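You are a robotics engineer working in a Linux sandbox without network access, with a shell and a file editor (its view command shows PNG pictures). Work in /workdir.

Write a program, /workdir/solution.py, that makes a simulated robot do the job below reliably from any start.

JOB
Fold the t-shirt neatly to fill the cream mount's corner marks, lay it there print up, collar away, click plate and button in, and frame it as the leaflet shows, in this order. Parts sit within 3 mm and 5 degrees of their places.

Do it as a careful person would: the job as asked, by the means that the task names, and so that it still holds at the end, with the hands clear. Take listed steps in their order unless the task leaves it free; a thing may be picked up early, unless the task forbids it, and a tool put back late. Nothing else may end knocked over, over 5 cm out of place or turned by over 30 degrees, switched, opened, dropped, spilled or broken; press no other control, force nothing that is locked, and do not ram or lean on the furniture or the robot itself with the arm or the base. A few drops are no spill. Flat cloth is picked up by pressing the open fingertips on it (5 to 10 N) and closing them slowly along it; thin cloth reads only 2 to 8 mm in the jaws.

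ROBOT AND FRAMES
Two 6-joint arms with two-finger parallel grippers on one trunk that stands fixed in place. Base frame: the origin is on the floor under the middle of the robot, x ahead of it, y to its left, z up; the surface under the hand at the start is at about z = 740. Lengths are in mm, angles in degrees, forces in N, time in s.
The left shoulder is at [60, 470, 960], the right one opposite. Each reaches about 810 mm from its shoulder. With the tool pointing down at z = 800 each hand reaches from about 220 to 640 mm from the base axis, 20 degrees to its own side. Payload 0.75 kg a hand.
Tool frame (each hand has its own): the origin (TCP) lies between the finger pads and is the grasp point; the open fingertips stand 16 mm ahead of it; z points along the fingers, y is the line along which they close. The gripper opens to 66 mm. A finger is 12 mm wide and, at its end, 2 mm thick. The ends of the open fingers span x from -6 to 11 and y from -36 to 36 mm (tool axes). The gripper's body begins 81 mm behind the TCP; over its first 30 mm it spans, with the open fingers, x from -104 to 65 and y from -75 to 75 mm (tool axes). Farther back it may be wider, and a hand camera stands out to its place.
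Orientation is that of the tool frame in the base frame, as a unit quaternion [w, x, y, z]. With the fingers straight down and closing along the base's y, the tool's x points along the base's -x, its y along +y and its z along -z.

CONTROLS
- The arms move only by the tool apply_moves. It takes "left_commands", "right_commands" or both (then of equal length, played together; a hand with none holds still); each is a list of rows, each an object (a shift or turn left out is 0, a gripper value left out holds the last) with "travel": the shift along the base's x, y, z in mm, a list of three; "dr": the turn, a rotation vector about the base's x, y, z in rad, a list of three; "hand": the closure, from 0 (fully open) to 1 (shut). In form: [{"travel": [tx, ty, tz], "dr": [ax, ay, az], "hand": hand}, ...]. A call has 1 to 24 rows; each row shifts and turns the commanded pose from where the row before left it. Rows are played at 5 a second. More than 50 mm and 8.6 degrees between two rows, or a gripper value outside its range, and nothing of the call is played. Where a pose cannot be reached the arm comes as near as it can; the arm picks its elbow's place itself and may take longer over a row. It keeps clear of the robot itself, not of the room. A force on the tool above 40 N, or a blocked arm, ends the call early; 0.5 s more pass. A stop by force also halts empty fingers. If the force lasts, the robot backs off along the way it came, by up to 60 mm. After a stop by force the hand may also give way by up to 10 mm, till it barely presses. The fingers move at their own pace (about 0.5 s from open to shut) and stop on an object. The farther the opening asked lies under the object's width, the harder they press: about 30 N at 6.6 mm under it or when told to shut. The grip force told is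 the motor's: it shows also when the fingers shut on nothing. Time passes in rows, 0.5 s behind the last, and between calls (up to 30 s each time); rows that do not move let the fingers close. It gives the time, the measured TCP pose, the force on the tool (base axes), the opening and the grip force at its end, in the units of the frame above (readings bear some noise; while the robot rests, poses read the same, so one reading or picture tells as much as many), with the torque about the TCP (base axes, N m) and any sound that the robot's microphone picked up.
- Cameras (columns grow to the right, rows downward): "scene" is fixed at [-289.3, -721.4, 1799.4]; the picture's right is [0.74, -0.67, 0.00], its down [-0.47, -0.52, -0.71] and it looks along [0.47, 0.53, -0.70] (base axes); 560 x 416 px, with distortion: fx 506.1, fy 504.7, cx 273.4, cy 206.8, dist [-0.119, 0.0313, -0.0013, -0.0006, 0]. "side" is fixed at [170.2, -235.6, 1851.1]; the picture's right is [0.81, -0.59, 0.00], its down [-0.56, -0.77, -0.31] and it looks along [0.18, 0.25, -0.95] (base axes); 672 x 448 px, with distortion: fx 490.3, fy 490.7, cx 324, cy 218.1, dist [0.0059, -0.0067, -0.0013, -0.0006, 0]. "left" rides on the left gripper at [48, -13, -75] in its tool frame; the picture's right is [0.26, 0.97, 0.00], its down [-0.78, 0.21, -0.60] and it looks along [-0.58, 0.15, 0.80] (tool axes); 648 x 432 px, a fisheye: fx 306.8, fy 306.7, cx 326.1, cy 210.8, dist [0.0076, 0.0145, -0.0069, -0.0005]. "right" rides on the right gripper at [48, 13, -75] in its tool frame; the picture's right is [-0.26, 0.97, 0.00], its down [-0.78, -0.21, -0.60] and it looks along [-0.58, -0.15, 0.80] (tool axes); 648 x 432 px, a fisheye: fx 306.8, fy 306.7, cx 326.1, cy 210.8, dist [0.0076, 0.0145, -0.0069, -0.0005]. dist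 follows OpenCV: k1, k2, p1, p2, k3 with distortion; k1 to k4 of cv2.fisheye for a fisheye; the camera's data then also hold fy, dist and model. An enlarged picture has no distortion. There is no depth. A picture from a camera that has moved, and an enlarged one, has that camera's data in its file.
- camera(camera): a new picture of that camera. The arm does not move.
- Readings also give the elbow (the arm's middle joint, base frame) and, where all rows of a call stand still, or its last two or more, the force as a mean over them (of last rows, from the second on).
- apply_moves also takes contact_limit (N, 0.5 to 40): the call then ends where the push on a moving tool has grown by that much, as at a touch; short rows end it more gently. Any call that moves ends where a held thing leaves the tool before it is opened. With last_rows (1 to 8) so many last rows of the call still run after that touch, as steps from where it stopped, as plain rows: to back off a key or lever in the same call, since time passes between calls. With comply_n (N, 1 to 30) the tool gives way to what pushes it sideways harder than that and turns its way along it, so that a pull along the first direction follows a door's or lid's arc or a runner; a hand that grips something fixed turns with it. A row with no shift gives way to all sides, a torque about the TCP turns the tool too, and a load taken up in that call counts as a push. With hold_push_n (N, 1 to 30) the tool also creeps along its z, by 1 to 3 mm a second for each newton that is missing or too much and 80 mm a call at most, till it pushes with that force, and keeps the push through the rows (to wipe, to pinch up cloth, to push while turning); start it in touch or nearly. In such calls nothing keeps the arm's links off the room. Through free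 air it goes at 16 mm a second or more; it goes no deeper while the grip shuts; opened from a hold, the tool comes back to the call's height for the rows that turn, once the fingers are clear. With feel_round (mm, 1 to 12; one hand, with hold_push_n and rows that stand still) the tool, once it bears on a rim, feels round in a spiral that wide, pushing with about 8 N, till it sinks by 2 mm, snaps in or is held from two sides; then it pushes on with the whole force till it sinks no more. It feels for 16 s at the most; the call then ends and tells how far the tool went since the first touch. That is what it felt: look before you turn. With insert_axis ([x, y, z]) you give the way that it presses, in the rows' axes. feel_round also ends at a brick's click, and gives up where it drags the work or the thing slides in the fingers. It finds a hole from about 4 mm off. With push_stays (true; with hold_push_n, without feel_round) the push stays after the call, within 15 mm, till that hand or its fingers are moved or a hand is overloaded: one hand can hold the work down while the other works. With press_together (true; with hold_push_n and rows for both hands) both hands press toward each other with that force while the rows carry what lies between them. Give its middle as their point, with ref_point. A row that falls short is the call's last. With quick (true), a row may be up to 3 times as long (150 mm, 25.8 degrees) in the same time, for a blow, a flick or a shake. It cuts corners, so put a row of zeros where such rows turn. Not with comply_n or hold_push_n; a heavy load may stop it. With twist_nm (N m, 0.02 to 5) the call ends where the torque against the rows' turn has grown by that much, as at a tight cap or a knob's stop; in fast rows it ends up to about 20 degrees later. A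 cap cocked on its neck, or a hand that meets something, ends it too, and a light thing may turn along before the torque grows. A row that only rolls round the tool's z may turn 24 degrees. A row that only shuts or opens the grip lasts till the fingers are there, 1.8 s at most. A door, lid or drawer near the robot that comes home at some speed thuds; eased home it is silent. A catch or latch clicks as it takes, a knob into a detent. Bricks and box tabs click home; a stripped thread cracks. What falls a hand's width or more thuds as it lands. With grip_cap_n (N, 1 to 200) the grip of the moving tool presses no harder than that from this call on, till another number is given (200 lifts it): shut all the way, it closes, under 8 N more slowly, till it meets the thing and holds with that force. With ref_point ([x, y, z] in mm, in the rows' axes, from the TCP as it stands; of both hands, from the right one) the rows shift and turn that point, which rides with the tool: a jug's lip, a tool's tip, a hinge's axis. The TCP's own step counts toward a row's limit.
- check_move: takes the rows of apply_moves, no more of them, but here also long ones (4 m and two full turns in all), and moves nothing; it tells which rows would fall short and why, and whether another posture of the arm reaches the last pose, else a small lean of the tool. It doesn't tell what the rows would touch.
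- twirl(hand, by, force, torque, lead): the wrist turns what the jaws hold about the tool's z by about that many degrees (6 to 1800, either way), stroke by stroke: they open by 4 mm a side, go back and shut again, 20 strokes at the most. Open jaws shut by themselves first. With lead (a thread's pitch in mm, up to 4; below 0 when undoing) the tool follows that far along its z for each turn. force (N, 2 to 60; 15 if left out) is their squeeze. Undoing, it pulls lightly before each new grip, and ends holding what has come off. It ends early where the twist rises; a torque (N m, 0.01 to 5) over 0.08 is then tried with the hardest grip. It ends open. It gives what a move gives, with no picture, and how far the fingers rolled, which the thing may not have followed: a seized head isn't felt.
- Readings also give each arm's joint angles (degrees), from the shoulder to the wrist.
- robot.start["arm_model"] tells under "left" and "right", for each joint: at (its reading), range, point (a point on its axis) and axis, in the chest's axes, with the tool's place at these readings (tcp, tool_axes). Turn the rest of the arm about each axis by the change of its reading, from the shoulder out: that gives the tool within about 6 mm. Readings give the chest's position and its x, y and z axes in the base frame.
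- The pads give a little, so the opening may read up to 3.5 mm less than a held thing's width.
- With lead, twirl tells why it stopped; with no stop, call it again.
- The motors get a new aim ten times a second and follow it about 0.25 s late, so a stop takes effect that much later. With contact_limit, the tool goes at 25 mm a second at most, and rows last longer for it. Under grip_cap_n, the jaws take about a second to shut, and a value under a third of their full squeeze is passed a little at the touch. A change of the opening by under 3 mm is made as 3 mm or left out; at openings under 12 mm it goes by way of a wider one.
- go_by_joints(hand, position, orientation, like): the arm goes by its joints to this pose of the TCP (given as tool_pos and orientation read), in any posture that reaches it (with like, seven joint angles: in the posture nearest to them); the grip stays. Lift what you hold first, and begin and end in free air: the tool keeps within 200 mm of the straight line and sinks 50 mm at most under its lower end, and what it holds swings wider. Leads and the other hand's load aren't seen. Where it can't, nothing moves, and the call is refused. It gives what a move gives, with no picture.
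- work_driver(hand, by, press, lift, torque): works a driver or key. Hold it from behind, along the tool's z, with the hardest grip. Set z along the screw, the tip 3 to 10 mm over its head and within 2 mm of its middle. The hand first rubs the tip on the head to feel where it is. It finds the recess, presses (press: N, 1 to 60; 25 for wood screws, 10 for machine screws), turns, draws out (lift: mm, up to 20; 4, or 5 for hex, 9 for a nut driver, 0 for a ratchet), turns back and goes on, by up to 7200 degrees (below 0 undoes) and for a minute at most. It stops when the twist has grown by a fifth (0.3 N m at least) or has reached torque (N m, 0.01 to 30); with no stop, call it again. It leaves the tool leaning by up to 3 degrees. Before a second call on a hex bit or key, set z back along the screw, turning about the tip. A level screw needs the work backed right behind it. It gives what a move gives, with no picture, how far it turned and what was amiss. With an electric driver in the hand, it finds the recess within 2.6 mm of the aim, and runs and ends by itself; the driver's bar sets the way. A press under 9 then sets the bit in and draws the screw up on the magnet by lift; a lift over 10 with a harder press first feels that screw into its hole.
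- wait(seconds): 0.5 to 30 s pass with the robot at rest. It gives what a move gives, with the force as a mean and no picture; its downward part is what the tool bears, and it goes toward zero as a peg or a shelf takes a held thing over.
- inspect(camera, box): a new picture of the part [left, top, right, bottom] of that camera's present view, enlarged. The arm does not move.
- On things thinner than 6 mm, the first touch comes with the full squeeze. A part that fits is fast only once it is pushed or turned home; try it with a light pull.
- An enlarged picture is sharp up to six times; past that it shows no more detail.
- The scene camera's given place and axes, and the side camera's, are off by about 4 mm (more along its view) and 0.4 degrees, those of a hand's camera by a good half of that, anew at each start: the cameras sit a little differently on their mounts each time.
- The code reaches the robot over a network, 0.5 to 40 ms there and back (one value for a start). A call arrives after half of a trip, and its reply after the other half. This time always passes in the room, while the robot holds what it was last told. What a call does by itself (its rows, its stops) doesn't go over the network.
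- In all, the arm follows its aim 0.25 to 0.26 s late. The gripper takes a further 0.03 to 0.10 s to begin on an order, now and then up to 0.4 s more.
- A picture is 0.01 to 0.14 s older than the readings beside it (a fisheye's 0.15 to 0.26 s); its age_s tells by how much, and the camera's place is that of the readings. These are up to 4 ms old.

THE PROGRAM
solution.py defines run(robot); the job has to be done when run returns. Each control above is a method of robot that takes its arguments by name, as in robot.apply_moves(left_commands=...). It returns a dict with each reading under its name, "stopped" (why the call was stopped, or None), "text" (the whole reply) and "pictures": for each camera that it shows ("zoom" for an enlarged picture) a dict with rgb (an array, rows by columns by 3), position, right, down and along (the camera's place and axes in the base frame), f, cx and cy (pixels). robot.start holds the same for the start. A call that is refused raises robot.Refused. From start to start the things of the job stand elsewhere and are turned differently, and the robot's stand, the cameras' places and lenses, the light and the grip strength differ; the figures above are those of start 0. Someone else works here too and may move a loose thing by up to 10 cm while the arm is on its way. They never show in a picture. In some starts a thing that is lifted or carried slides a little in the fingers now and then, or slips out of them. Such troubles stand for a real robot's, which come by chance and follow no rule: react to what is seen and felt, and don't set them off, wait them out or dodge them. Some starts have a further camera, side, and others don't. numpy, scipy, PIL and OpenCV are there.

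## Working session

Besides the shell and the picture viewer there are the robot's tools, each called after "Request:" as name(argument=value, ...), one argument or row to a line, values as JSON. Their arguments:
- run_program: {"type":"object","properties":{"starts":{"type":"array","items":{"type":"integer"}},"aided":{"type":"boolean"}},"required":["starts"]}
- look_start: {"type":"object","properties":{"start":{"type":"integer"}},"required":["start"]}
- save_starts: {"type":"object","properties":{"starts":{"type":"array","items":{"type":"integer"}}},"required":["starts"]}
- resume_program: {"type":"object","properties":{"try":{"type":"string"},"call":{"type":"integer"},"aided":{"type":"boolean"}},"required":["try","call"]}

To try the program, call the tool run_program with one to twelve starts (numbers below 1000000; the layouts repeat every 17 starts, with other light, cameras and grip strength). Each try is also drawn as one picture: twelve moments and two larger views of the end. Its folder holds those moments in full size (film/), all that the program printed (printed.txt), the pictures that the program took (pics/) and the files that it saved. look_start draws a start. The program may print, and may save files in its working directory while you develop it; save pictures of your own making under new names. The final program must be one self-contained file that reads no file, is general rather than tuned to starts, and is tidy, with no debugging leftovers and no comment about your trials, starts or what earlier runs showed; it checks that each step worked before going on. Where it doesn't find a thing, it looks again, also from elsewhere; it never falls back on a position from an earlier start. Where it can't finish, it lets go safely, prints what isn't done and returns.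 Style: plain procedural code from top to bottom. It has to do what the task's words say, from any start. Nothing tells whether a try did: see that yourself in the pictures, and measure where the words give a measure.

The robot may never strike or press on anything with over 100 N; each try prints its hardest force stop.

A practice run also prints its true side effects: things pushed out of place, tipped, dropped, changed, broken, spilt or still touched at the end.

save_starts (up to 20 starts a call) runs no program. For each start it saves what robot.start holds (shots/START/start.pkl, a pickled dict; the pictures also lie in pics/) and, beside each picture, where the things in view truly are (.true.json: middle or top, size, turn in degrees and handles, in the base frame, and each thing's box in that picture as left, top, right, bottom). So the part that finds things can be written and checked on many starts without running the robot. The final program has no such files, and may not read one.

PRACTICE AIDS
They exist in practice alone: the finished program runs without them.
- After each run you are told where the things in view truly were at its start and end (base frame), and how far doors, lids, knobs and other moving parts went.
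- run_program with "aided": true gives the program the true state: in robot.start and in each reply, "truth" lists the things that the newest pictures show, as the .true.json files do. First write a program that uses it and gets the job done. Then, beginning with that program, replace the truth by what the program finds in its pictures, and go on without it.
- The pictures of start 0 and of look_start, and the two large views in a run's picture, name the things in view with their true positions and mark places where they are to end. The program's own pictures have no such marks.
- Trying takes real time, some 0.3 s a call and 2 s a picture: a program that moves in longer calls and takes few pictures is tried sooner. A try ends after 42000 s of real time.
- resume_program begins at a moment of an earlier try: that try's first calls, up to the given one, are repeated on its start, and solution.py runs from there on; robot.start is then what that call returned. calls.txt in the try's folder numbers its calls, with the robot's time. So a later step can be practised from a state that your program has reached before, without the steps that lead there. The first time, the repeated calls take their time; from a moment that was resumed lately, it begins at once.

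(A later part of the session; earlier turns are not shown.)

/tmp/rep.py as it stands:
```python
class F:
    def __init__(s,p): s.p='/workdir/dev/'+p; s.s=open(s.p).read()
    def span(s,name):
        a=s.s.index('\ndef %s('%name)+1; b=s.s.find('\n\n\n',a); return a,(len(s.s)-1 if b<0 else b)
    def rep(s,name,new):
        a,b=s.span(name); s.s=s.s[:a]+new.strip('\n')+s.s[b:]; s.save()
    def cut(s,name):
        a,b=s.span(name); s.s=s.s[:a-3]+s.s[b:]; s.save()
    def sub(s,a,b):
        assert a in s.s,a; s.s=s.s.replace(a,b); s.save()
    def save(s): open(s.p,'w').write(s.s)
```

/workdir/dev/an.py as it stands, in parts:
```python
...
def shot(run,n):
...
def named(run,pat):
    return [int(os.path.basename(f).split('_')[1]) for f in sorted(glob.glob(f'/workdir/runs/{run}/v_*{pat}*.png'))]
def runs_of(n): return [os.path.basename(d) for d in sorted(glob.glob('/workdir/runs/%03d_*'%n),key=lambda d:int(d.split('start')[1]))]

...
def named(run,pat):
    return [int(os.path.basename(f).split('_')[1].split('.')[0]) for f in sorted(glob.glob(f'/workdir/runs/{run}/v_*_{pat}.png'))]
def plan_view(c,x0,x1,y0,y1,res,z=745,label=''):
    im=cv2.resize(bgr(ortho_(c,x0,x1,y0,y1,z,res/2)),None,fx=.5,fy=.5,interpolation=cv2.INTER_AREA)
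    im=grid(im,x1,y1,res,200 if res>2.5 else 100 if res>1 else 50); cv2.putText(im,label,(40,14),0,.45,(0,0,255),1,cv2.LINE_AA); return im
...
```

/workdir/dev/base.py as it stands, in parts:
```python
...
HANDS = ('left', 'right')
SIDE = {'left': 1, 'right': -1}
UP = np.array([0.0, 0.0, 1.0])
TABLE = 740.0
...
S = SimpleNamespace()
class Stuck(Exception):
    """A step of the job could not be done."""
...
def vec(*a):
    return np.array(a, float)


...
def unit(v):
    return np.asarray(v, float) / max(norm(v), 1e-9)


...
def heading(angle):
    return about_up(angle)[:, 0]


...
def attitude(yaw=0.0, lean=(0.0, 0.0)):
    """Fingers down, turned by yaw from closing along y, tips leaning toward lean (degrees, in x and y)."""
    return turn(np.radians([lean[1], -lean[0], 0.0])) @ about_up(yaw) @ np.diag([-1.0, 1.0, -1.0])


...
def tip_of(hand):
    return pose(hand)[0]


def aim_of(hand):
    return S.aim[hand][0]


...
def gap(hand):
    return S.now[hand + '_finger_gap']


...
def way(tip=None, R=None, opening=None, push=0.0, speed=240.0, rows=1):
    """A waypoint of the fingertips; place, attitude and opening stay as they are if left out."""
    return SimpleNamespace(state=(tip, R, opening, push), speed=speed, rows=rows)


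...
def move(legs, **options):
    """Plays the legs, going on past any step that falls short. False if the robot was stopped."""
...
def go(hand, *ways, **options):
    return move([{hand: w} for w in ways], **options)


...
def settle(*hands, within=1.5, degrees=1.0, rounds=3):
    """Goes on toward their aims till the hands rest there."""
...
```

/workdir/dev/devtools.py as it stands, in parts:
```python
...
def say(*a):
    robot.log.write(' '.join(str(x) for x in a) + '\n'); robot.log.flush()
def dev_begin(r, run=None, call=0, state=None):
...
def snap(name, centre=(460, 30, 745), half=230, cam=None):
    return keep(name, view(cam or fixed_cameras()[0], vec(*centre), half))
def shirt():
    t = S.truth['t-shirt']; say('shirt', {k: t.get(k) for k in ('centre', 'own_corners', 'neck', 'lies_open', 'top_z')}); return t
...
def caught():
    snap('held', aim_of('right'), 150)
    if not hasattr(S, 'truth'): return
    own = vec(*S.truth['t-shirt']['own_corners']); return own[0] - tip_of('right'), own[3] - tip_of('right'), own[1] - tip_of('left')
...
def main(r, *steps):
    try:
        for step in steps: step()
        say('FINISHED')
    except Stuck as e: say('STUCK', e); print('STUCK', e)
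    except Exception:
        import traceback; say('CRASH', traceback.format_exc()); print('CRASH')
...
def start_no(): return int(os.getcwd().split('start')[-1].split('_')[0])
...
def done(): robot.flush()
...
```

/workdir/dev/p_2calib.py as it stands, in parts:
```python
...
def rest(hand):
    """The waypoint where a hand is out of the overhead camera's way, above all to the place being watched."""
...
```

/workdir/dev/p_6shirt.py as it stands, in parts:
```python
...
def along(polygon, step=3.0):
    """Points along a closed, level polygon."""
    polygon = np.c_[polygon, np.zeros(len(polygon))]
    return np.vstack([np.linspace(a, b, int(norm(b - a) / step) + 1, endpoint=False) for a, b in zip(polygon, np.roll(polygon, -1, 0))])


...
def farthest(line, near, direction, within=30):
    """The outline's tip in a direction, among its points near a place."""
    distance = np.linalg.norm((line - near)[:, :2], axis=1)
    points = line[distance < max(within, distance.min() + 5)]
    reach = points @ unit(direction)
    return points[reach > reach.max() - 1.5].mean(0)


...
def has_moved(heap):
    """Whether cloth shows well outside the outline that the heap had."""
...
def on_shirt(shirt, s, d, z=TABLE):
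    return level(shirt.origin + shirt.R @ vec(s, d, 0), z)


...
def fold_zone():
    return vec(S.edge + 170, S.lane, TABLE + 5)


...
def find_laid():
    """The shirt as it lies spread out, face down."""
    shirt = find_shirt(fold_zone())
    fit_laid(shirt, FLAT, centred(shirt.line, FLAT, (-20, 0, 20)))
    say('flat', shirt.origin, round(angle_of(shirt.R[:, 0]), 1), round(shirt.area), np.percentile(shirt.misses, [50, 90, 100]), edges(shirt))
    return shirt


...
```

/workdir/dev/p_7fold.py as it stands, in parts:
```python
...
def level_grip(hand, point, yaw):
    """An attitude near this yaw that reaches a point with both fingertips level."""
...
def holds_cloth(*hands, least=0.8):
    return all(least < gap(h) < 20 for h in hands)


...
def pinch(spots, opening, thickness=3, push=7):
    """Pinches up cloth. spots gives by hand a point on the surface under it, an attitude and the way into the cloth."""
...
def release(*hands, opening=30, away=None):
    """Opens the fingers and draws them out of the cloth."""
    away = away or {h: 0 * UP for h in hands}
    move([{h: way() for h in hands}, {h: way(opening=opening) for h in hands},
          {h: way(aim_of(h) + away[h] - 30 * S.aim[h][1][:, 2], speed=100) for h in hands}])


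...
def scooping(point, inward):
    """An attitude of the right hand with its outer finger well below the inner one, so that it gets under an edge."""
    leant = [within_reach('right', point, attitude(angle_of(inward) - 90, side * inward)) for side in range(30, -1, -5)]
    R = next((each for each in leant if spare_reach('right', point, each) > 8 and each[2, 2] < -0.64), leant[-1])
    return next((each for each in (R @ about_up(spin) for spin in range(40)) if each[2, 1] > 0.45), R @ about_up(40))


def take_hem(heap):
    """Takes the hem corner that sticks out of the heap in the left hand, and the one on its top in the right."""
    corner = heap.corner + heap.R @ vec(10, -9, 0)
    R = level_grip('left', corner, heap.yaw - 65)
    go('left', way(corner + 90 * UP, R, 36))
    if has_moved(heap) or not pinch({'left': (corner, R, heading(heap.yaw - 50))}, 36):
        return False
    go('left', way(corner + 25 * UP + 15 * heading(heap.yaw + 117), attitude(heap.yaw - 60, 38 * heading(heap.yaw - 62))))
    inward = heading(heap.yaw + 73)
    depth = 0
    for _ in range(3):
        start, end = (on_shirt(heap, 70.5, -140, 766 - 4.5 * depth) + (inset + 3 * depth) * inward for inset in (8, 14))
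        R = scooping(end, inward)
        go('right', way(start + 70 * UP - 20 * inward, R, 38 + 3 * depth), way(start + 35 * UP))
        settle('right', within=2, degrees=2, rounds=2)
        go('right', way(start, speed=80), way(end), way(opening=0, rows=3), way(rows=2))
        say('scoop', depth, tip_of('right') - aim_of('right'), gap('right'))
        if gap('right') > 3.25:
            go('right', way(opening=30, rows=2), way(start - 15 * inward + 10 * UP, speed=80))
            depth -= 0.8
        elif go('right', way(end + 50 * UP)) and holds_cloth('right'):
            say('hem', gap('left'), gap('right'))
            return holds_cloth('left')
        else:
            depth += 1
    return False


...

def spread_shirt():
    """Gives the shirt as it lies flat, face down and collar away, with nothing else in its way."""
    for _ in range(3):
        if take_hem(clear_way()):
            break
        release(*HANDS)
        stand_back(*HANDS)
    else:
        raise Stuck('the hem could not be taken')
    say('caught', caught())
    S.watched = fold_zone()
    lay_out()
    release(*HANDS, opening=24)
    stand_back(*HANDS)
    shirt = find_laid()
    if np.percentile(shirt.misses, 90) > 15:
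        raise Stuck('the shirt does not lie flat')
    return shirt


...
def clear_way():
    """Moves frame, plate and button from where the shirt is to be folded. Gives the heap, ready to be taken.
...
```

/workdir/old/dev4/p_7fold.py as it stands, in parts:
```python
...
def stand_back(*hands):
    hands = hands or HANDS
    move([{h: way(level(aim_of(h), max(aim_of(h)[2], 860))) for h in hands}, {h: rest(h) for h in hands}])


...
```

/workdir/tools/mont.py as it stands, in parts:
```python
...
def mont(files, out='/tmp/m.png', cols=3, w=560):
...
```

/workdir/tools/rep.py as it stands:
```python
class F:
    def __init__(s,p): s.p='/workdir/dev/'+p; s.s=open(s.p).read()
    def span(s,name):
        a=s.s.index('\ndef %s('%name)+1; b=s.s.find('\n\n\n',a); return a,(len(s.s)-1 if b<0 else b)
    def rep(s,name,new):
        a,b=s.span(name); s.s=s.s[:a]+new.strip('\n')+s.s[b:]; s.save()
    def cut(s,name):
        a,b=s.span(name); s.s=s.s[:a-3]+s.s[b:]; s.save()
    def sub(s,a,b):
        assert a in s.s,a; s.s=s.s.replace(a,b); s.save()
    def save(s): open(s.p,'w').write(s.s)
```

```bash
cd /workdir; python3 - <<'E'
exec(open('/workdir/dev/an.py').read())
ims=[]
for run,n in (('061_start377',86),('060_start383',84)):
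    c=shot(run,n); im=plan_view(c,220,660,-200,260,0.7,745,run)
    t=[x for x in c['_truth'] if 'shirt' in x['name']][0]
    for p in t['own_corners']+[t['neck']]: cv2.circle(im,(int((260-p[1])/0.7),int((660-p[0])/0.7)),4,(0,0,255),-1)
    ims.append(im); print(S.mount,S.edge,S.lane,t['own_corners'])
mont(ims,cols=2,w=ims[0].shape[1])
E
```

```text
[ 458.5 -197.8  749. ] 270 42.24756948041323 [[435.0, 22.0, 746.0], [268.0, 178.0, 744.0], [543.0, 118.0, 748.0], [527.0, -30.0, 741.0]]
[ 510.8 -249.1  749. ] 285.832747671708 0.0 [[260.0, -113.0, 755.0], [268.0, 127.0, 739.0], [536.0, 55.0, 748.0], [295.0, -188.0, 746.0]]
```

View /tmp/m.png

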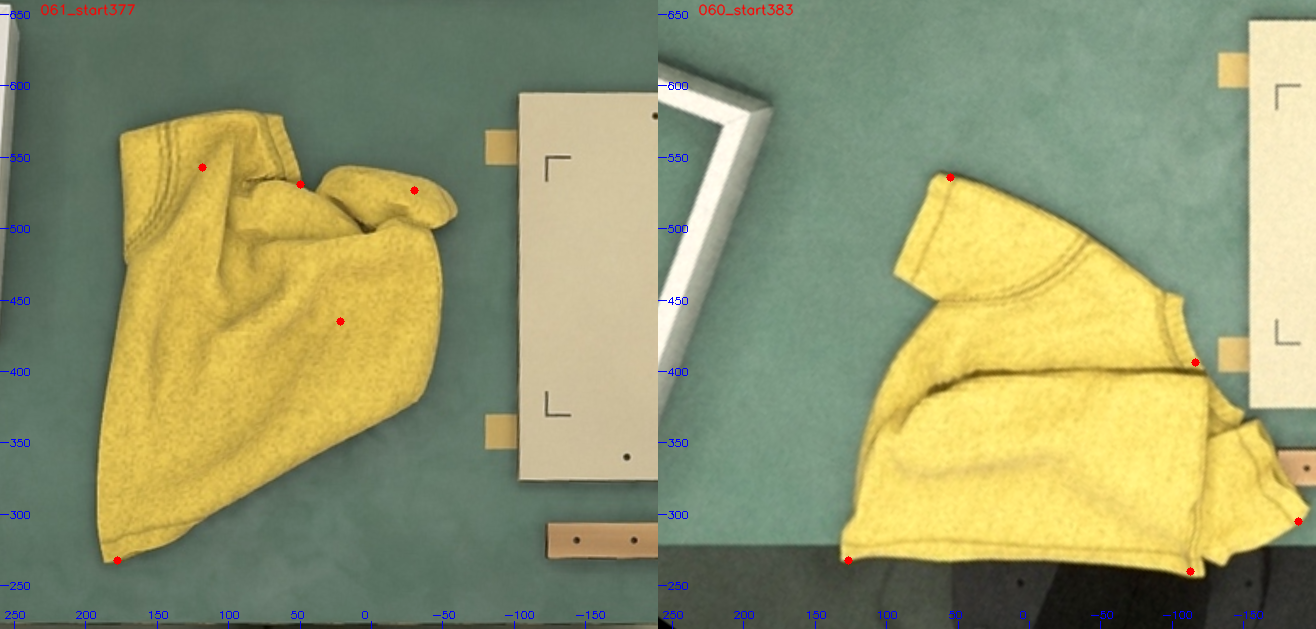

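```bash
cd /workdir; python3 - <<'E'
exec(open('/workdir/tools/rep.py').read())
f=F('p_7fold.py')
f.rep('lay_out','''
def over_lane(hand, x, y, z, lean, speed=240):
    """A waypoint ahead of the table's edge and to the hand's own side of the line that the shirt is laid along."""
    return way(vec(S.edge + x, S.lane + SIDE[hand] * y, z), attitude(0, (lean, -SIDE[hand] * lean)), speed=speed)


def lay_out():
    """Lifts the shirt by its hem corners and lays it toward the robot, so that it lies face down, collar away. False if it slips."""
    stations = ((147, 90, 950, 20), (177, 122, 1130, 20), (292, 122, 1100, 20), (302, 122, 1070, 20),
                (217, 122, 950, 12), (127, 122, 840, 4), (27, 122, 765, 0), (12, 122, 752, 0, 60))
    return move([{h: over_lane(h, *station) for h in HANDS} for station in stations]) and holds_cloth(*HANDS)


def lay_out_alone(hand):
    """Lays the shirt out by one hem corner: trails it till the other corner hangs just over its place, then lays the hem over sideways."""
    arc = [(45, 240 * np.sin(angle) - 105, 752 + 228 * np.cos(angle), 20 * np.cos(angle), 150) for angle in np.radians(range(0, 91, 15))]
    go(hand, *[over_lane(hand, *station) for station in [(200, 20, 1150, 20), (280, -20, 1110, 20), (200, -60, 1020, 20), *arc]])
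''')
E
tools/b <<'E'
def run(r):
    dev_begin(r,'060_start377',76)
    def f():
        S.watched = fold_zone()
        move([{h: over_lane(h, *st) for h in HANDS} for st in ((147, 90, 950, 20), (177, 122, 1130, 20))])
        go('right', way(opening=30, rows=2), way(rows=3))
        go('right', rest('right'))
        lay_out_alone('left')
        release('left', opening=24); stand_back('left')
        snap('laid', fold_zone(), 260); shirt()
    main(r,f); done()
E
```

```text
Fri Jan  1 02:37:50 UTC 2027
```

Request:
resume_program(
  try="060_start377",
  call=76,
  aided=true,
)

```text
start 377: the program ran to its end; ended at 127 s after 8 calls; force stops 0; side effects: none; picture: runs/064_start377/film.png
truly, at the start (base frame, mm): yellow baby t-shirt middle [463.0, 123.0, 763.0], its own corners (two of the hem, then the upper outer ends) [[519.0, 74.0, 775.0], [367.0, 72.0, 742.0], [449.0, 218.0, 741.0], [538.0, 91.0, 767.0]], the middle of its top edge [529.0, 78.0, 742.0], 25% lying open; open box frame middle [541.0, 405.0, 764.0], turned -4.0 degrees; keepsake plate middle [396.0, -79.0, 749.0], turned 90.0 degrees; keepsake button middle [275.0, -337.0, 748.0], turned -88.0 degrees; peg holder middle [283.0, -203.0, 744.0], turned -90.0 degrees
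truly, at the end (base frame, mm): yellow baby t-shirt middle [409.0, 30.0, 754.0], its own corners (two of the hem, then the upper outer ends) [[299.0, -28.0, 742.0], [306.0, 184.0, 746.0], [434.0, -14.0, 748.0], [562.0, -35.0, 749.0]], the middle of its top edge [474.0, 52.0, 752.0], 44% lying open; open box frame middle [541.0, 405.0, 764.0], turned -4.0 degrees; keepsake plate middle [420.0, -453.0, 748.0], turned 3.0 degrees; keepsake button middle [275.0, -337.0, 748.0], turned -88.0 degrees
```

```bash
cd /workdir; W=200 tools/l 64 | tail -n 12; cat > tools/laid <<'E'
#!/usr/bin/env python3
# tools/laid RUNS name cols res [starts]: plan views with the true corners
exec(open('/workdir/dev/an.py').read())
ims=[]; res=float(sys.argv[4]); only=sys.argv[5].split(',') if len(sys.argv)>5 else None
for r in sys.argv[1].split(','):
  for run in runs_of(int(r)):
    if only and run.split('start')[1] not in only: continue
    for n in sorted(sum([named(run,p) for p in sys.argv[2].split(',')],[])):
      c=shot(run,n); x1,y1=S.edge+400,S.lane+220
      im=plan_view(c,S.edge-50,x1,S.lane-220,y1,res,745,run+' %d'%n)
      for t in [x for x in c['_truth'] or [] if 'shirt' in x['name']]:
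        for p,col in zip(t['own_corners'],((0,0,255),(255,0,0),(0,0,0),(0,0,0))): cv2.circle(im,(int((y1-p[1])/res),int((x1-p[0])/res)),3,col,-1)
      ims.append(im)
mont(ims,cols=int(sys.argv[3]),w=ims[0].shape[1])
E
chmod +x tools/laid; tools/laid 64 laid 1 0.9
```

```text
== 064_start377
#77 {left: 10, right: 10} real 20.8/21 t=109.1 | l [444, 161, 1130] e[-2.7, -3.7, 0.3] F[-8, 4, -6] g2.5 | r [442, -79, 1136] e[-5.1, 0.3, 5.6] F[-11, -9, -9] g2.1
#78 {right: 5} real 11.1/32 t=110.8 | r [451, -83, 1130] e[4.1, -2.9, 0.3] F[-12, -11, -11] g29.6
#79 {right: 14} real 25.0/57 t=114.2 | r [174, -637, 1040] e[4.1, 3.2, -0.4] F[-2, 5, -5] g29.6
#80 {left: 24} real 35.7/93 t=119.5 | l [317, 95, 925] e[2.4, -82.3, 172.6] F[4, -9, -1] g2.5
#81 {left: 8} real 26.2/119 t=121.7 | l [318, 180, 754] e[2.8, 2.9, 1.9] F[-5, 5, 2] g2.5
#82 {left: 4} real 17.7/137 t=123.2 | l [315, 178, 780] e[-0.3, 1.2, -2.0] F[0, 0, -6] g24.6
#83 {left: 14} real 5.1/142 t=126.6 | l [171, 641, 1042] e[1.5, 1.5, 1.9] F[-2, -4, -5] g24.6
#84 inspect side real 0.8/142
FINISHED
```

View /tmp/m.png

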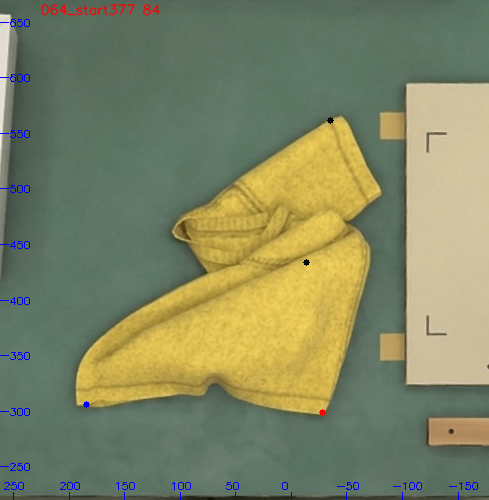

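```bash
cd /workdir; python3 - <<'E'
exec(open('/workdir/tools/rep.py').read())
f=F('p_7fold.py')
f.rep('take_hem','''
def take_corner(heap):
    """Takes the hem corner that sticks out of the heap in the left hand. False if the heap has been moved or the pinch fails."""
    corner = heap.corner + heap.R @ vec(10, -9, 0)
    R = level_grip('left', corner, heap.yaw - 65)
    go('left', way(corner + 90 * UP, R, 36))
    return (not has_moved(heap) and pinch({'left': (corner, R, heading(heap.yaw - 50))}, 36)
            and go('left', way(corner + 25 * UP + 15 * heading(heap.yaw + 117), attitude(heap.yaw - 60, 38 * heading(heap.yaw - 62))))
            and holds_cloth('left'))


def scoop_corner(heap):
    """Takes the hem corner on top of the heap in the right hand. A thick grip holds the sleeve under it too, and is given up."""
    inward, depth = heading(heap.yaw + 73), 0
    for _ in range(3):
        start, end = (on_shirt(heap, 70.5, -140, 766 - 4.5 * depth) + (inset + 3 * depth) * inward for inset in (8, 14))
        R = scooping(end, inward)
        go('right', way(start + 70 * UP - 20 * inward, R, 38 + 3 * depth), way(start + 35 * UP))
        settle('right', within=2, degrees=2, rounds=2)
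        go('right', way(start, speed=80), way(end), way(opening=0, rows=3), way(rows=2))
        say('scoop', depth, tip_of('right') - aim_of('right'), gap('right'))
        if gap('right') > 3.25:
            go('right', way(opening=30, rows=2), way(start - 15 * inward + 10 * UP, speed=80))
            depth -= 0.8
        elif go('right', way(end + 50 * UP)) and holds_cloth('right'):
            return
        else:
            depth += 1
''')
f.rep('spread_shirt','''
def pinch_hem(shirt, hands):
    """Pinches up the corners of a hem that lies along the table's near edge."""
    spots = {}
    for h in hands:
        corner = farthest(shirt.line, vec(S.edge + 25, S.lane + 115 * SIDE[h], TABLE), vec(-1, SIDE[h], 0), 70)
        point = vec(max(corner[0] + 14, S.edge + 6), corner[1] - 13 * SIDE[h], TABLE)
        spots[h] = (point, level_grip(h, point, 0), unit(vec(1, -SIDE[h], 0)))
    pinch(spots, 26)


def spread_shirt():
    """Gives the shirt as it lies flat, face down and collar away, with nothing else in its way.

    If only one hand gets or keeps its corner, that hand lays the hem out for both to take.
    If the shirt lies tangled, it is hung from one corner to free it.
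    """
    for _ in range(4):
        heap = clear_way()
        if take_corner(heap):
            break
        release('left')
        stand_back('left')
    else:
        raise Stuck('the hem could not be taken')
    scoop_corner(heap)
    say('caught', caught())
    S.watched = fold_zone()
    for _ in range(6):
        by_both = holds_cloth(*HANDS) and lay_out()
        holder, other = sorted(HANDS, key=holds_cloth, reverse=True)
        if by_both:
            release(*HANDS, opening=24)
        else:
            say('ALONE', holder, gap('left'), gap('right'))
            release(other)
            stand_back(other)
            if holds_cloth(holder):
                lay_out_alone(holder)
            release(holder, opening=24)
        stand_back(*HANDS)
        shirt = find_laid()
        if by_both and np.percentile(shirt.misses, 90) < 15:
            return shirt
        pinch_hem(shirt, ['left'] if by_both else HANDS)
    raise Stuck('the shirt could not be spread out')
''')
E
tools/b <<'E'
def run(r):
    global scoop_corner, lay_out
    dev_begin(r); k=start_no()%4; real=lay_out; calls=[]
    def slipping():
        calls.append(1)
        if len(calls)>1 or k==0: return real()
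        st=((147, 90, 950, 20), (177, 122, 1130, 20), (292, 122, 1100, 20), (302, 122, 1070, 20), (217, 122, 950, 12))[:(1,2,5)[start_no()%3]]
        move([{h: over_lane(h, *s) for h in HANDS} for s in st])
        go('right' if k==1 else 'left', way(opening=30, rows=2), way(rows=3))
        return False
    lay_out=slipping
    if k==0: scoop_corner=lambda heap: None
    main(r,calibrate,spread_shirt); done()
E
```

```text
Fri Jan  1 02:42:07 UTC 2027
```

Request:
run_program(
  starts=[386,387,388,389,390,391,392,393,394,395,396,397],
  aided=true,
)

```text
start 386: the program ran to its end; ended at 274 s after 135 calls; force stops 0; side effects: baby tee is still touched; picture: runs/065_start386/film.png
truly, at the start (base frame, mm): yellow baby t-shirt middle [463.0, 123.0, 763.0], its own corners (two of the hem, then the upper outer ends) [[519.0, 74.0, 775.0], [367.0, 72.0, 742.0], [449.0, 218.0, 741.0], [538.0, 91.0, 767.0]], the middle of its top edge [529.0, 78.0, 742.0], 25% lying open; open box frame middle [491.0, 405.0, 764.0], turned 97.0 degrees; keepsake plate middle [543.0, -59.0, 748.0], turned 2.0 degrees; keepsake button middle [302.0, -327.0, 748.0], turned -3.0 degrees; peg holder middle [283.0, -203.0, 744.0], turned -90.0 degrees
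truly, at the end (base frame, mm): yellow baby t-shirt middle [409.0, 51.0, 747.0], its own corners (two of the hem, then the upper outer ends) [[235.0, -18.0, 742.0], [272.0, 165.0, 753.0], [461.0, 180.0, 741.0], [487.0, -72.0, 741.0]], the middle of its top edge [560.0, 36.0, 742.0], 80% lying open; open box frame middle [491.0, 405.0, 764.0], turned 97.0 degrees; keepsake plate middle [421.0, -452.0, 748.0], turned 3.0 degrees; keepsake button middle [302.0, -327.0, 748.0], turned -3.0 degrees; peg holder middle [283.0, -203.0, 744.0], turned -90.0 degrees
STUCK the shirt could not be spread out

start 387: the program ran to its end; ended at 200 s after 128 calls; force stops 0; side effects: none; picture: runs/065_start387/film.png
truly, at the start (base frame, mm): yellow baby t-shirt middle [463.0, 23.0, 763.0], its own corners (two of the hem, then the upper outer ends) [[519.0, -26.0, 775.0], [367.0, -27.0, 742.0], [449.0, 119.0, 741.0], [538.0, -9.0, 767.0]], the middle of its top edge [529.0, -22.0, 742.0], 25% lying open; open box frame middle [461.0, 260.0, 764.0], turned -87.0 degrees; keepsake plate middle [362.0, -185.0, 748.0], turned -11.0 degrees; keepsake button middle [306.0, -74.0, 748.0], turned -168.0 degrees; peg holder middle [283.0, -302.0, 744.0], turned -90.0 degrees
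truly, at the end (base frame, mm): yellow baby t-shirt middle [429.0, 11.0, 745.0], its own corners (two of the hem, then the upper outer ends) [[249.0, -103.0, 745.0], [263.0, 137.0, 750.0], [484.0, 142.0, 741.0], [478.0, -120.0, 741.0]], the middle of its top edge [586.0, 8.0, 742.0], 91% lying open; open box frame middle [427.0, 334.0, 764.0], turned -90.0 degrees; keepsake plate middle [420.0, -552.0, 748.0], turned -13.0 degrees; keepsake button middle [502.0, -478.0, 749.0], turned 133.0 degrees

start 388: the program ran to its end; ended at 230 s after 160 calls; force stops 0; side effects: none; picture: runs/065_start388/film.png
truly, at the start (base frame, mm): yellow baby t-shirt middle [555.0, -116.0, 763.0], its own corners (two of the hem, then the upper outer ends) [[609.0, -166.0, 775.0], [458.0, -164.0, 742.0], [543.0, -19.0, 741.0], [629.0, -149.0, 767.0]], the middle of its top edge [620.0, -163.0, 742.0], 25% lying open; open box frame middle [553.0, 200.0, 764.0], turned -2.0 degrees; keepsake plate middle [393.0, -148.0, 748.0], turned 61.0 degrees; keepsake button middle [359.0, -270.0, 748.0], turned 39.0 degrees; peg holder middle [383.0, -403.0, 744.0], turned -90.0 degrees
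truly, at the end (base frame, mm): yellow baby t-shirt middle [504.0, 9.0, 745.0], its own corners (two of the hem, then the upper outer ends) [[322.0, -93.0, 750.0], [332.0, 121.0, 742.0], [564.0, 142.0, 741.0], [573.0, -122.0, 741.0]], the middle of its top edge [656.0, 6.0, 742.0], 89% lying open; open box frame middle [522.0, 316.0, 764.0], turned -91.0 degrees; keepsake plate middle [519.0, -653.0, 748.0], turned -22.0 degrees; keepsake button middle [602.0, -578.0, 749.0], turned -5.0 degrees; peg holder middle [383.0, -403.0, 744.0], turned -90.0 degrees

start 389: the program ran to its end; ended at 192 s after 120 calls; force stops 0; side effects: none; picture: runs/065_start389/film.png
truly, at the start (base frame, mm): yellow baby t-shirt middle [501.0, -27.0, 763.0], its own corners (two of the hem, then the upper outer ends) [[560.0, -72.0, 775.0], [409.0, -84.0, 742.0], [480.0, 68.0, 741.0], [579.0, -53.0, 767.0]], the middle of its top edge [571.0, -68.0, 742.0], 25% lying open; open box frame middle [515.0, 319.0, 764.0], turned -91.0 degrees; keepsake plate middle [286.0, -33.0, 748.0], turned -102.0 degrees; keepsake button middle [300.0, -129.0, 748.0], turned 156.0 degrees; peg holder middle [283.0, -303.0, 744.0], turned -90.0 degrees
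truly, at the end (base frame, mm): yellow baby t-shirt middle [429.0, 5.0, 746.0], its own corners (two of the hem, then the upper outer ends) [[247.0, -66.0, 746.0], [269.0, 142.0, 742.0], [488.0, 122.0, 741.0], [489.0, -130.0, 741.0]], the middle of its top edge [586.0, -11.0, 745.0], 86% lying open; open box frame middle [515.0, 319.0, 764.0], turned -91.0 degrees; keepsake plate middle [419.0, -554.0, 748.0], turned 167.0 degrees; keepsake button middle [501.0, -478.0, 749.0], turned 99.0 degrees

start 390: the program ran to its end; ended at 148 s after 94 calls; force stops 0; side effects: none; picture: runs/065_start390/film.png
truly, at the start (base frame, mm): yellow baby t-shirt middle [513.0, 73.0, 763.0], its own corners (two of the hem, then the upper outer ends) [[569.0, 24.0, 775.0], [417.0, 23.0, 742.0], [499.0, 169.0, 741.0], [588.0, 41.0, 767.0]], the middle of its top edge [579.0, 28.0, 742.0], 25% lying open; open box frame middle [556.0, 330.0, 764.0], turned 105.0 degrees; keepsake plate middle [515.0, -100.0, 748.0], turned 8.0 degrees; keepsake button middle [336.0, -375.0, 748.0], turned 160.0 degrees; peg holder middle [333.0, -252.0, 744.0], turned -90.0 degrees
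truly, at the end (base frame, mm): yellow baby t-shirt middle [444.0, 11.0, 745.0], its own corners (two of the hem, then the upper outer ends) [[285.0, -114.0, 748.0], [269.0, 126.0, 747.0], [487.0, 160.0, 741.0], [522.0, -117.0, 741.0]], the middle of its top edge [600.0, 18.0, 742.0], 90% lying open; open box frame middle [556.0, 330.0, 764.0], turned 105.0 degrees; keepsake plate middle [469.0, -500.0, 748.0], turned -4.0 degrees; keepsake button middle [336.0, -375.0, 748.0], turned 160.0 degrees

start 391: the program ran to its end; ended at 158 s after 99 calls; force stops 0; side effects: none; picture: runs/065_start391/film.png
truly, at the start (base frame, mm): yellow baby t-shirt middle [451.0, 34.0, 763.0], its own corners (two of the hem, then the upper outer ends) [[493.0, -27.0, 775.0], [345.0, 8.0, 742.0], [461.0, 130.0, 741.0], [516.0, -16.0, 767.0]], the middle of its top edge [504.0, -27.0, 742.0], 25% lying open; open box frame middle [418.0, 362.0, 764.0], turned -8.0 degrees; keepsake plate middle [308.0, -364.0, 749.0], turned -121.0 degrees; keepsake button middle [310.0, -100.0, 748.0], turned 101.0 degrees; peg holder middle [233.0, -253.0, 744.0], turned -90.0 degrees; leaflet middle [734.0, 12.0, 873.0], turned -86.0 degrees
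truly, at the end (base frame, mm): yellow baby t-shirt middle [428.0, 4.0, 745.0], its own corners (two of the hem, then the upper outer ends) [[251.0, -113.0, 742.0], [258.0, 131.0, 751.0], [468.0, 163.0, 741.0], [495.0, -135.0, 741.0]], the middle of its top edge [583.0, 1.0, 742.0], 90% lying open; open box frame middle [418.0, 362.0, 764.0], turned -8.0 degrees; keepsake plate middle [308.0, -364.0, 749.0], turned -121.0 degrees; keepsake button middle [449.0, -426.0, 749.0], turned 52.0 degrees

start 392: the program ran to its end; ended at 149 s after 101 calls; force stops 0; side effects: none; picture: runs/065_start392/film.png
truly, at the start (base frame, mm): yellow baby t-shirt middle [513.0, 73.0, 763.0], its own corners (two of the hem, then the upper outer ends) [[569.0, 24.0, 775.0], [417.0, 23.0, 742.0], [499.0, 169.0, 741.0], [588.0, 41.0, 767.0]], the middle of its top edge [579.0, 28.0, 742.0], 25% lying open; open box frame middle [546.0, 377.0, 764.0], turned -80.0 degrees; keepsake plate middle [593.0, -114.0, 748.0], turned -100.0 degrees; keepsake button middle [363.0, -364.0, 748.0], turned 170.0 degrees; peg holder middle [333.0, -252.0, 744.0], turned -90.0 degrees
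truly, at the end (base frame, mm): yellow baby t-shirt middle [459.0, 5.0, 745.0], its own corners (two of the hem, then the upper outer ends) [[280.0, -108.0, 745.0], [287.0, 131.0, 749.0], [513.0, 137.0, 741.0], [541.0, -134.0, 741.0]], the middle of its top edge [613.0, 2.0, 742.0], 93% lying open; open box frame middle [546.0, 377.0, 764.0], turned -80.0 degrees; keepsake plate middle [469.0, -512.0, 747.0], turned 175.0 degrees; keepsake button middle [363.0, -364.0, 748.0], turned 170.0 degrees

start 393: the program ran to its end; ended at 335 s after 232 calls; force stops 0; side effects: none; picture: runs/065_start393/film.png
truly, at the start (base frame, mm): yellow baby t-shirt middle [536.0, 29.0, 763.0], its own corners (two of the hem, then the upper outer ends) [[577.0, -32.0, 775.0], [430.0, 4.0, 742.0], [546.0, 125.0, 741.0], [601.0, -21.0, 767.0]], the middle of its top edge [589.0, -32.0, 742.0], 25% lying open; open box frame middle [466.0, 253.0, 764.0], turned -93.0 degrees; keepsake plate middle [317.0, -222.0, 748.0], turned 51.0 degrees; keepsake button middle [371.0, -127.0, 748.0], turned -29.0 degrees; peg holder middle [333.0, -352.0, 744.0], turned -90.0 degrees; leaflet middle [777.0, -172.0, 873.0], turned -90.0 degrees
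truly, at the end (base frame, mm): yellow baby t-shirt middle [442.0, -24.0, 746.0], its own corners (two of the hem, then the upper outer ends) [[285.0, -140.0, 742.0], [265.0, 57.0, 733.0], [491.0, 125.0, 741.0], [503.0, -172.0, 741.0]], the middle of its top edge [595.0, -16.0, 742.0], 87% lying open; open box frame middle [479.0, 334.0, 764.0], turned -90.0 degrees; keepsake plate middle [471.0, -605.0, 748.0], turned -18.0 degrees; keepsake button middle [552.0, -529.0, 749.0], turned -23.0 degrees

start 394: the program ran to its end; ended at 197 s after 114 calls; force stops 0; side effects: none; picture: runs/065_start394/film.png
truly, at the start (base frame, mm): yellow baby t-shirt middle [463.0, 123.0, 763.0], its own corners (two of the hem, then the upper outer ends) [[519.0, 74.0, 775.0], [367.0, 72.0, 742.0], [449.0, 218.0, 741.0], [538.0, 91.0, 767.0]], the middle of its top edge [529.0, 78.0, 742.0], 25% lying open; open box frame middle [541.0, 405.0, 764.0], turned -4.0 degrees; keepsake plate middle [396.0, -79.0, 749.0], turned 90.0 degrees; keepsake button middle [275.0, -337.0, 748.0], turned -88.0 degrees; peg holder middle [283.0, -203.0, 744.0], turned -90.0 degrees; leaflet middle [783.0, 54.0, 873.0], turned -92.0 degrees
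truly, at the end (base frame, mm): yellow baby t-shirt middle [430.0, 46.0, 747.0], its own corners (two of the hem, then the upper outer ends) [[257.0, -67.0, 742.0], [265.0, 173.0, 753.0], [486.0, 174.0, 741.0], [486.0, -69.0, 741.0]], the middle of its top edge [578.0, 39.0, 742.0], 82% lying open; open box frame middle [541.0, 405.0, 764.0], turned -4.0 degrees; keepsake plate middle [420.0, -452.0, 748.0], turned 3.0 degrees; keepsake button middle [275.0, -337.0, 748.0], turned -88.0 degrees

start 395: the program ran to its end; ended at 236 s after 159 calls; force stops 0; side effects: none; picture: runs/065_start395/film.png
truly, at the start (base frame, mm): yellow baby t-shirt middle [513.0, -127.0, 763.0], its own corners (two of the hem, then the upper outer ends) [[569.0, -176.0, 775.0], [417.0, -178.0, 742.0], [499.0, -32.0, 741.0], [588.0, -159.0, 767.0]], the middle of its top edge [579.0, -172.0, 742.0], 25% lying open; open box frame middle [529.0, 120.0, 764.0], turned 92.0 degrees; keepsake plate middle [473.0, -260.0, 748.0], turned -100.0 degrees; keepsake button middle [317.0, -188.0, 748.0], turned -140.0 degrees; peg holder middle [333.0, -453.0, 744.0], turned -90.0 degrees
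truly, at the end (base frame, mm): yellow baby t-shirt middle [449.0, -22.0, 745.0], its own corners (two of the hem, then the upper outer ends) [[280.0, -132.0, 742.0], [281.0, 101.0, 749.0], [495.0, 113.0, 741.0], [529.0, -152.0, 741.0]], the middle of its top edge [600.0, -20.0, 742.0], 88% lying open; open box frame middle [481.0, 271.0, 764.0], turned 90.0 degrees; keepsake plate middle [469.0, -702.0, 748.0], turned 150.0 degrees; keepsake button middle [550.0, -626.0, 749.0], turned 155.0 degrees; peg holder middle [333.0, -453.0, 744.0], turned -90.0 degrees

start 396: the program ran to its end; ended at 391 s after 314 calls; force stops 0; side effects: none; picture: runs/065_start396/film.png
truly, at the start (base frame, mm): yellow baby t-shirt middle [470.0, -33.0, 763.0], its own corners (two of the hem, then the upper outer ends) [[535.0, -68.0, 774.0], [391.0, -110.0, 752.0], [435.0, 62.0, 741.0], [553.0, -45.0, 767.0]], the middle of its top edge [545.0, -64.0, 742.0], 26% lying open; open box frame middle [450.0, 295.0, 764.0], turned 5.0 degrees; keepsake plate middle [409.0, -146.0, 747.0], turned -103.0 degrees; keepsake button middle [318.0, -327.0, 748.0], turned 86.0 degrees; peg holder middle [283.0, -302.0, 744.0], turned -90.0 degrees; leaflet middle [706.0, 1.0, 873.0], turned -92.0 degrees
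truly, at the end (base frame, mm): yellow baby t-shirt middle [431.0, -3.0, 746.0], its own corners (two of the hem, then the upper outer ends) [[263.0, -128.0, 749.0], [254.0, 104.0, 742.0], [472.0, 133.0, 741.0], [513.0, -119.0, 741.0]], the middle of its top edge [580.0, 9.0, 742.0], 84% lying open; open box frame middle [425.0, 331.0, 764.0], turned -91.0 degrees; keepsake plate middle [420.0, -553.0, 748.0], turned 166.0 degrees; keepsake button middle [498.0, -479.0, 749.0], turned -98.0 degrees

start 397: the program ran to its end; ended at 342 s after 181 calls; force stops 0; side effects: baby tee is still touched; picture: runs/065_start397/film.png
truly, at the start (base frame, mm): yellow baby t-shirt middle [481.0, -27.0, 763.0], its own corners (two of the hem, then the upper outer ends) [[542.0, -68.0, 775.0], [392.0, -89.0, 742.0], [454.0, 67.0, 741.0], [559.0, -48.0, 767.0]], the middle of its top edge [552.0, -63.0, 742.0], 25% lying open; open box frame middle [407.0, 307.0, 764.0], turned 6.0 degrees; keepsake plate middle [336.0, -92.0, 748.0], turned -62.0 degrees; keepsake button middle [340.0, -168.0, 748.0], turned 50.0 degrees; peg holder middle [283.0, -303.0, 744.0], turned -90.0 degrees; leaflet middle [706.0, -6.0, 873.0], turned -88.0 degrees
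truly, at the end (base frame, mm): yellow baby t-shirt middle [409.0, 17.0, 752.0], its own corners (two of the hem, then the upper outer ends) [[263.0, -29.0, 742.0], [293.0, 47.0, 747.0], [508.0, 85.0, 761.0], [438.0, -66.0, 741.0]], the middle of its top edge [552.0, 2.0, 751.0], 57% lying open; open box frame middle [430.0, 331.0, 764.0], turned 90.0 degrees; keepsake plate middle [416.0, -553.0, 748.0], turned 167.0 degrees; keepsake button middle [501.0, -478.0, 749.0], turned 2.0 degrees; peg holder middle [283.0, -303.0, 744.0], turned -90.0 degrees; leaflet middle [706.0, -6.0, 873.0], turned -88.0 degrees
STUCK the shirt could not be spread out
```

```bash
cd /workdir; W=150 tools/g 65 '^(scoop|ALONE|flat|STUCK|CRASH|FINI|CLOSE|UNRE)|STOP'; tools/laid 65 findlaid 7 2.0
```

```text
== 065_start386
scoop 0 [-0.7 3.5 7.3] 2.6
ALONE right 29.8 2.6
flat [223.3 49.4 745. ] 7.1 33891 [ 59.7 142.6 154.8] [[-114, 29, 67, 77, 35], [160, 134, 76, 29, 5]]
CLOSE 17 row 13
CLOSE 17 row 0
CLOSE 7 row 1
CLOSE 15 row 0
flat [231.7 28.5 745. ] 9.6 78054 [ 6.1 23.5 56.1] [[72, 105, 119, 150, 108], [124, 130, 143, 159, 104]]
ALONE left 1.6 23.4
flat [224.8 36.9 745. ] -2.5 39465 [ 52.3 117.8 158.7] [[129, 137, 47, 34, -35], [-95, 77, 90, 115, 96]]
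CLOSE 11 row 14
CLOSE 11 row 0
CLOSE 11 row 0
CLOSE 3 row 0
CLOSE 10 row 0
flat [253.1 41.6 745. ] -4.7 68271 [13.7 39.9 76.3] [[123, 128, 124, 143, 44], [38, 106, 133, 148, 35]]
ALONE left 3.2 23.7
flat [232.5 71.1 745. ] -10.2 41684 [ 48.8 120.5 156.6] [[134, 127, 53, 15, 1], [-112, 90, 110, 112, 107]]
CLOSE 17 row 1
flat [235.6 62. 745. ] -4.2 77381 [ 8.1 23.2 26.9] [[12, 116, 121, 151, 101], [104, 114, 122, 148, 110]]
STUCK the shirt could not be spread out
STUCK the shirt could not be spread out
== 065_start387
scoop 0 [1.1 0.3 2.9] 2.3
ALONE right 29.6 2.3
flat [233.6 10.3 745. ] 1.6 34142 [ 63.3 125.5 151.1] [[-55, 75, 59, 90, 85], [140, 150, 58, 35, -27]]
flat [253.2 17.3 745. ] -0.9 87574 [ 1.6 5.1 17. ] [[123, 123, 121, 148, 117], [126, 132, 135, 164, 112]]
FINISHED
== 065_start388
UNREACHABLE left 4 [518.8 101.7 755.5] [-36.8 42.8 91.4 -28.1 11.4 35. 10.1]
UNREACHABLE left 0 [513.6 130.7 754. ] [-34.2 40.3 96.6 -38.5 11. 47.6 8.7]
ALONE left 2.3 46.3
flat [301.2 42.7 745. ] -15.2 36558 [ 56.2 115. 144.1] [[120, 115, 28, 37, 4], [-106, 98, 95, 101, 96]]
flat [327.2 15.4 745. ] -1.0 86580 [ 2.7 8.6 17.3] [[116, 121, 124, 147, 119], [118, 130, 175, 169, 120]]
FINISHED
== 065_start389
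scoop 0 [-0.9 1.1 -1.4] 2.0
ALONE left 2.0 29.6
flat [241.9 0.9 745. ] 3.0 37112 [ 54.1 110.3 147.1] [[126, 133, 31, 43, -11], [100, 107, 106, 106, 112]]
flat [251.2 24.3 745. ] -6.4 84651 [ 3.4 8. 20.6] [[125, 125, 118, 146, 106], [111, 123, 128, 153, 130]]
FINISHED
== 065_start390
scoop 0 [0.7 1.1 5.3] 2.7
ALONE right 30.3 2.7
flat [229.3 26.6 745. ] -0.1 36502 [ 58.4 123.7 137.4] [[18, 57, 59, 90, 61], [126, 174, 79, 34, 1]]
flat [270.4 2.7 745. ] 3.5 86683 [ 2. 5.5 13.1] [[124, 123, 123, 149, 124], [129, 131, 165, 165, 104]]
FINISHED
== 065_start391
scoop 0 [-0.2 0.4 5.4] 2.2
ALONE right 29.9 2.2
flat [208.2 -34.9 745. ] 10.7 33840 [ 63. 124.4 159.7] [[18, 86, 84, 100, 86], [90, 128, 51, 20, -15]]
flat [253.2 8.6 745. ] -0.4 89015 [ 1.8 6. 12.4] [[125, 130, 131, 152, 108], [122, 131, 132, 162, 130]]
FINISHED
== 065_start392
ALONE left 2.3 46.2
flat [303.2 39.9 745. ] -21.5 38895 [ 25.2 158.1 176.1] [[119, 69, 41, 20, 3], [74, 105, 75, 57, 68]]
flat [283.9 7.3 745. ] -0.1 90144 [ 1.3 7.2 14.1] [[125, 126, 129, 153, 120], [126, 128, 159, 167, 131]]
FINISHED
== 065_start393
scoop 0 [1.7 0.9 7. ] 2.2
ALONE left 2.2 30.0
flat [253.3 -17.4 745. ] 3.4 36856 [ 52.9 115.2 149.4] [[-25, 152, 1, 18, -77], [42, 80, 109, 125, 108]]
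CLOSE 20 row 13
CLOSE 20 row 0
CLOSE 20 row 0
CLOSE 20 row 0
CLOSE 9 row 1
flat [268.6 -30.5 745. ] 3.0 83701 [ 5.6 12.9 24.9] [[106, 122, 128, 161, 117], [119, 124, 127, 163, 99]]
FINISHED
== 065_start394
scoop 0 [-1. 2.4 4. ] 2.7
ALONE right 29.9 2.7
flat [201.6 43.2 745. ] 1.9 35829 [ 52. 126.2 147.8] [[74, 91, 85, 94, 92], [-51, 156, 43, 21, -61]]
flat [255.4 22.9 745. ] 7.7 85229 [ 5.6 15. 29. ] [[108, 116, 149, 180, 118], [124, 129, 156, 163, 102]]
ALONE left 3.1 24.1
flat [272.7 76.7 745. ] -22.0 39571 [ 27. 157.6 173.3] [[135, 98, 40, 15, -19], [73, 71, 56, 71, 67]]
CLOSE 10 row 1
flat [248.5 51.8 745. ] -0.4 79652 [ 7.5 14.8 18.8] [[123, 120, 117, 128, 94], [125, 132, 161, 154, 99]]
FINISHED
== 065_start395
scoop 0 [ 4.2 -0.9 5.3] 2.0
ALONE right 30.3 2.0
flat [249.6 -71. 745. ] 16.9 32528 [ 54.3 138.6 171.6] [[-25, 105, 89, 93, 79], [109, 79, 23, 30, -38]]
flat [275.2 -14.7 745. ] 0.2 85938 [ 3.4 8.2 15.7] [[126, 122, 125, 141, 103], [120, 132, 138, 168, 118]]
FINISHED
== 065_start396
ALONE left 2.6 45.8
flat [236.5 19.5 745. ] -10.5 36510 [ 60.6 109.4 143.8] [[133, 135, 37, 45, -31], [-113, 81, 96, 130, 86]]
CLOSE 21 row 14
CLOSE 21 row 0
CLOSE 7 row 1
CLOSE 19 row 0
flat [260. -15.9 745. ] 3.2 83194 [ 3.5 9.3 18.1] [[121, 128, 126, 138, 116], [127, 127, 126, 151, 98]]
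FINISHED
== 065_start397
scoop 0 [-0.4 1.4 3.9] 2.2
ALONE left 2.2 30.4
flat [228.4 52.3 745. ] -4.4 34436 [ 49.9 120.5 155.1] [[89, 85, -17, 8, 12], [110, 117, 123, 140, 46]]
CLOSE 17 row 13
CLOSE 17 row 0
CLOSE 17 row 0
CLOSE 17 row 0
CLOSE 4 row 1
CLOSE 15 row 0
flat [246.3 -25.1 745. ] 3.6 64850 [16.2 57.2 72.9] [[128, 130, 118, 77, 25], [127, 113, 115, 97, 59]]
ALONE left 3.1 24.1
flat [219.5 36.7 745. ] -14.1 45094 [ 41.4 106.5 116.6] [[131, 156, 109, 26, -73], [-84, 103, 78, 116, 95]]
flat [252.6 -35. 745. ] 3.3 72634 [ 9.3 57.3 89.9] [[123, 155, 173, 46, 17], [107, 117, 117, 117, 76]]
ALONE left 1.8 24.5
flat [205.6 -74.6 745. ] 20.7 43296 [ 46.5 102.4 127. ] [[15, 95, 168, 19, 8], [14, 25, 112, 137, 107]]
#172 {left: 10, right: 10}  t=320.5 | l [336, 128, 746] e[3.4, -3.6, 5.1] F[-2, 3, 2] g5.8 | r [288, -45, 743] e[-1.2, 2.0, 2.4] F[0, 1, 2] g6.7 [stop
CLOSE 6 row 1
CLOSE 22 row 0
flat [220.9 7.9 745. ] -7.3 57302 [ 21.5 81.1 102.2] [[115, 111, 109, 140, 96], [-60, 124, 96, 72, 46]]
STUCK the shirt could not be spread out
STUCK the shirt could not be spread out
```

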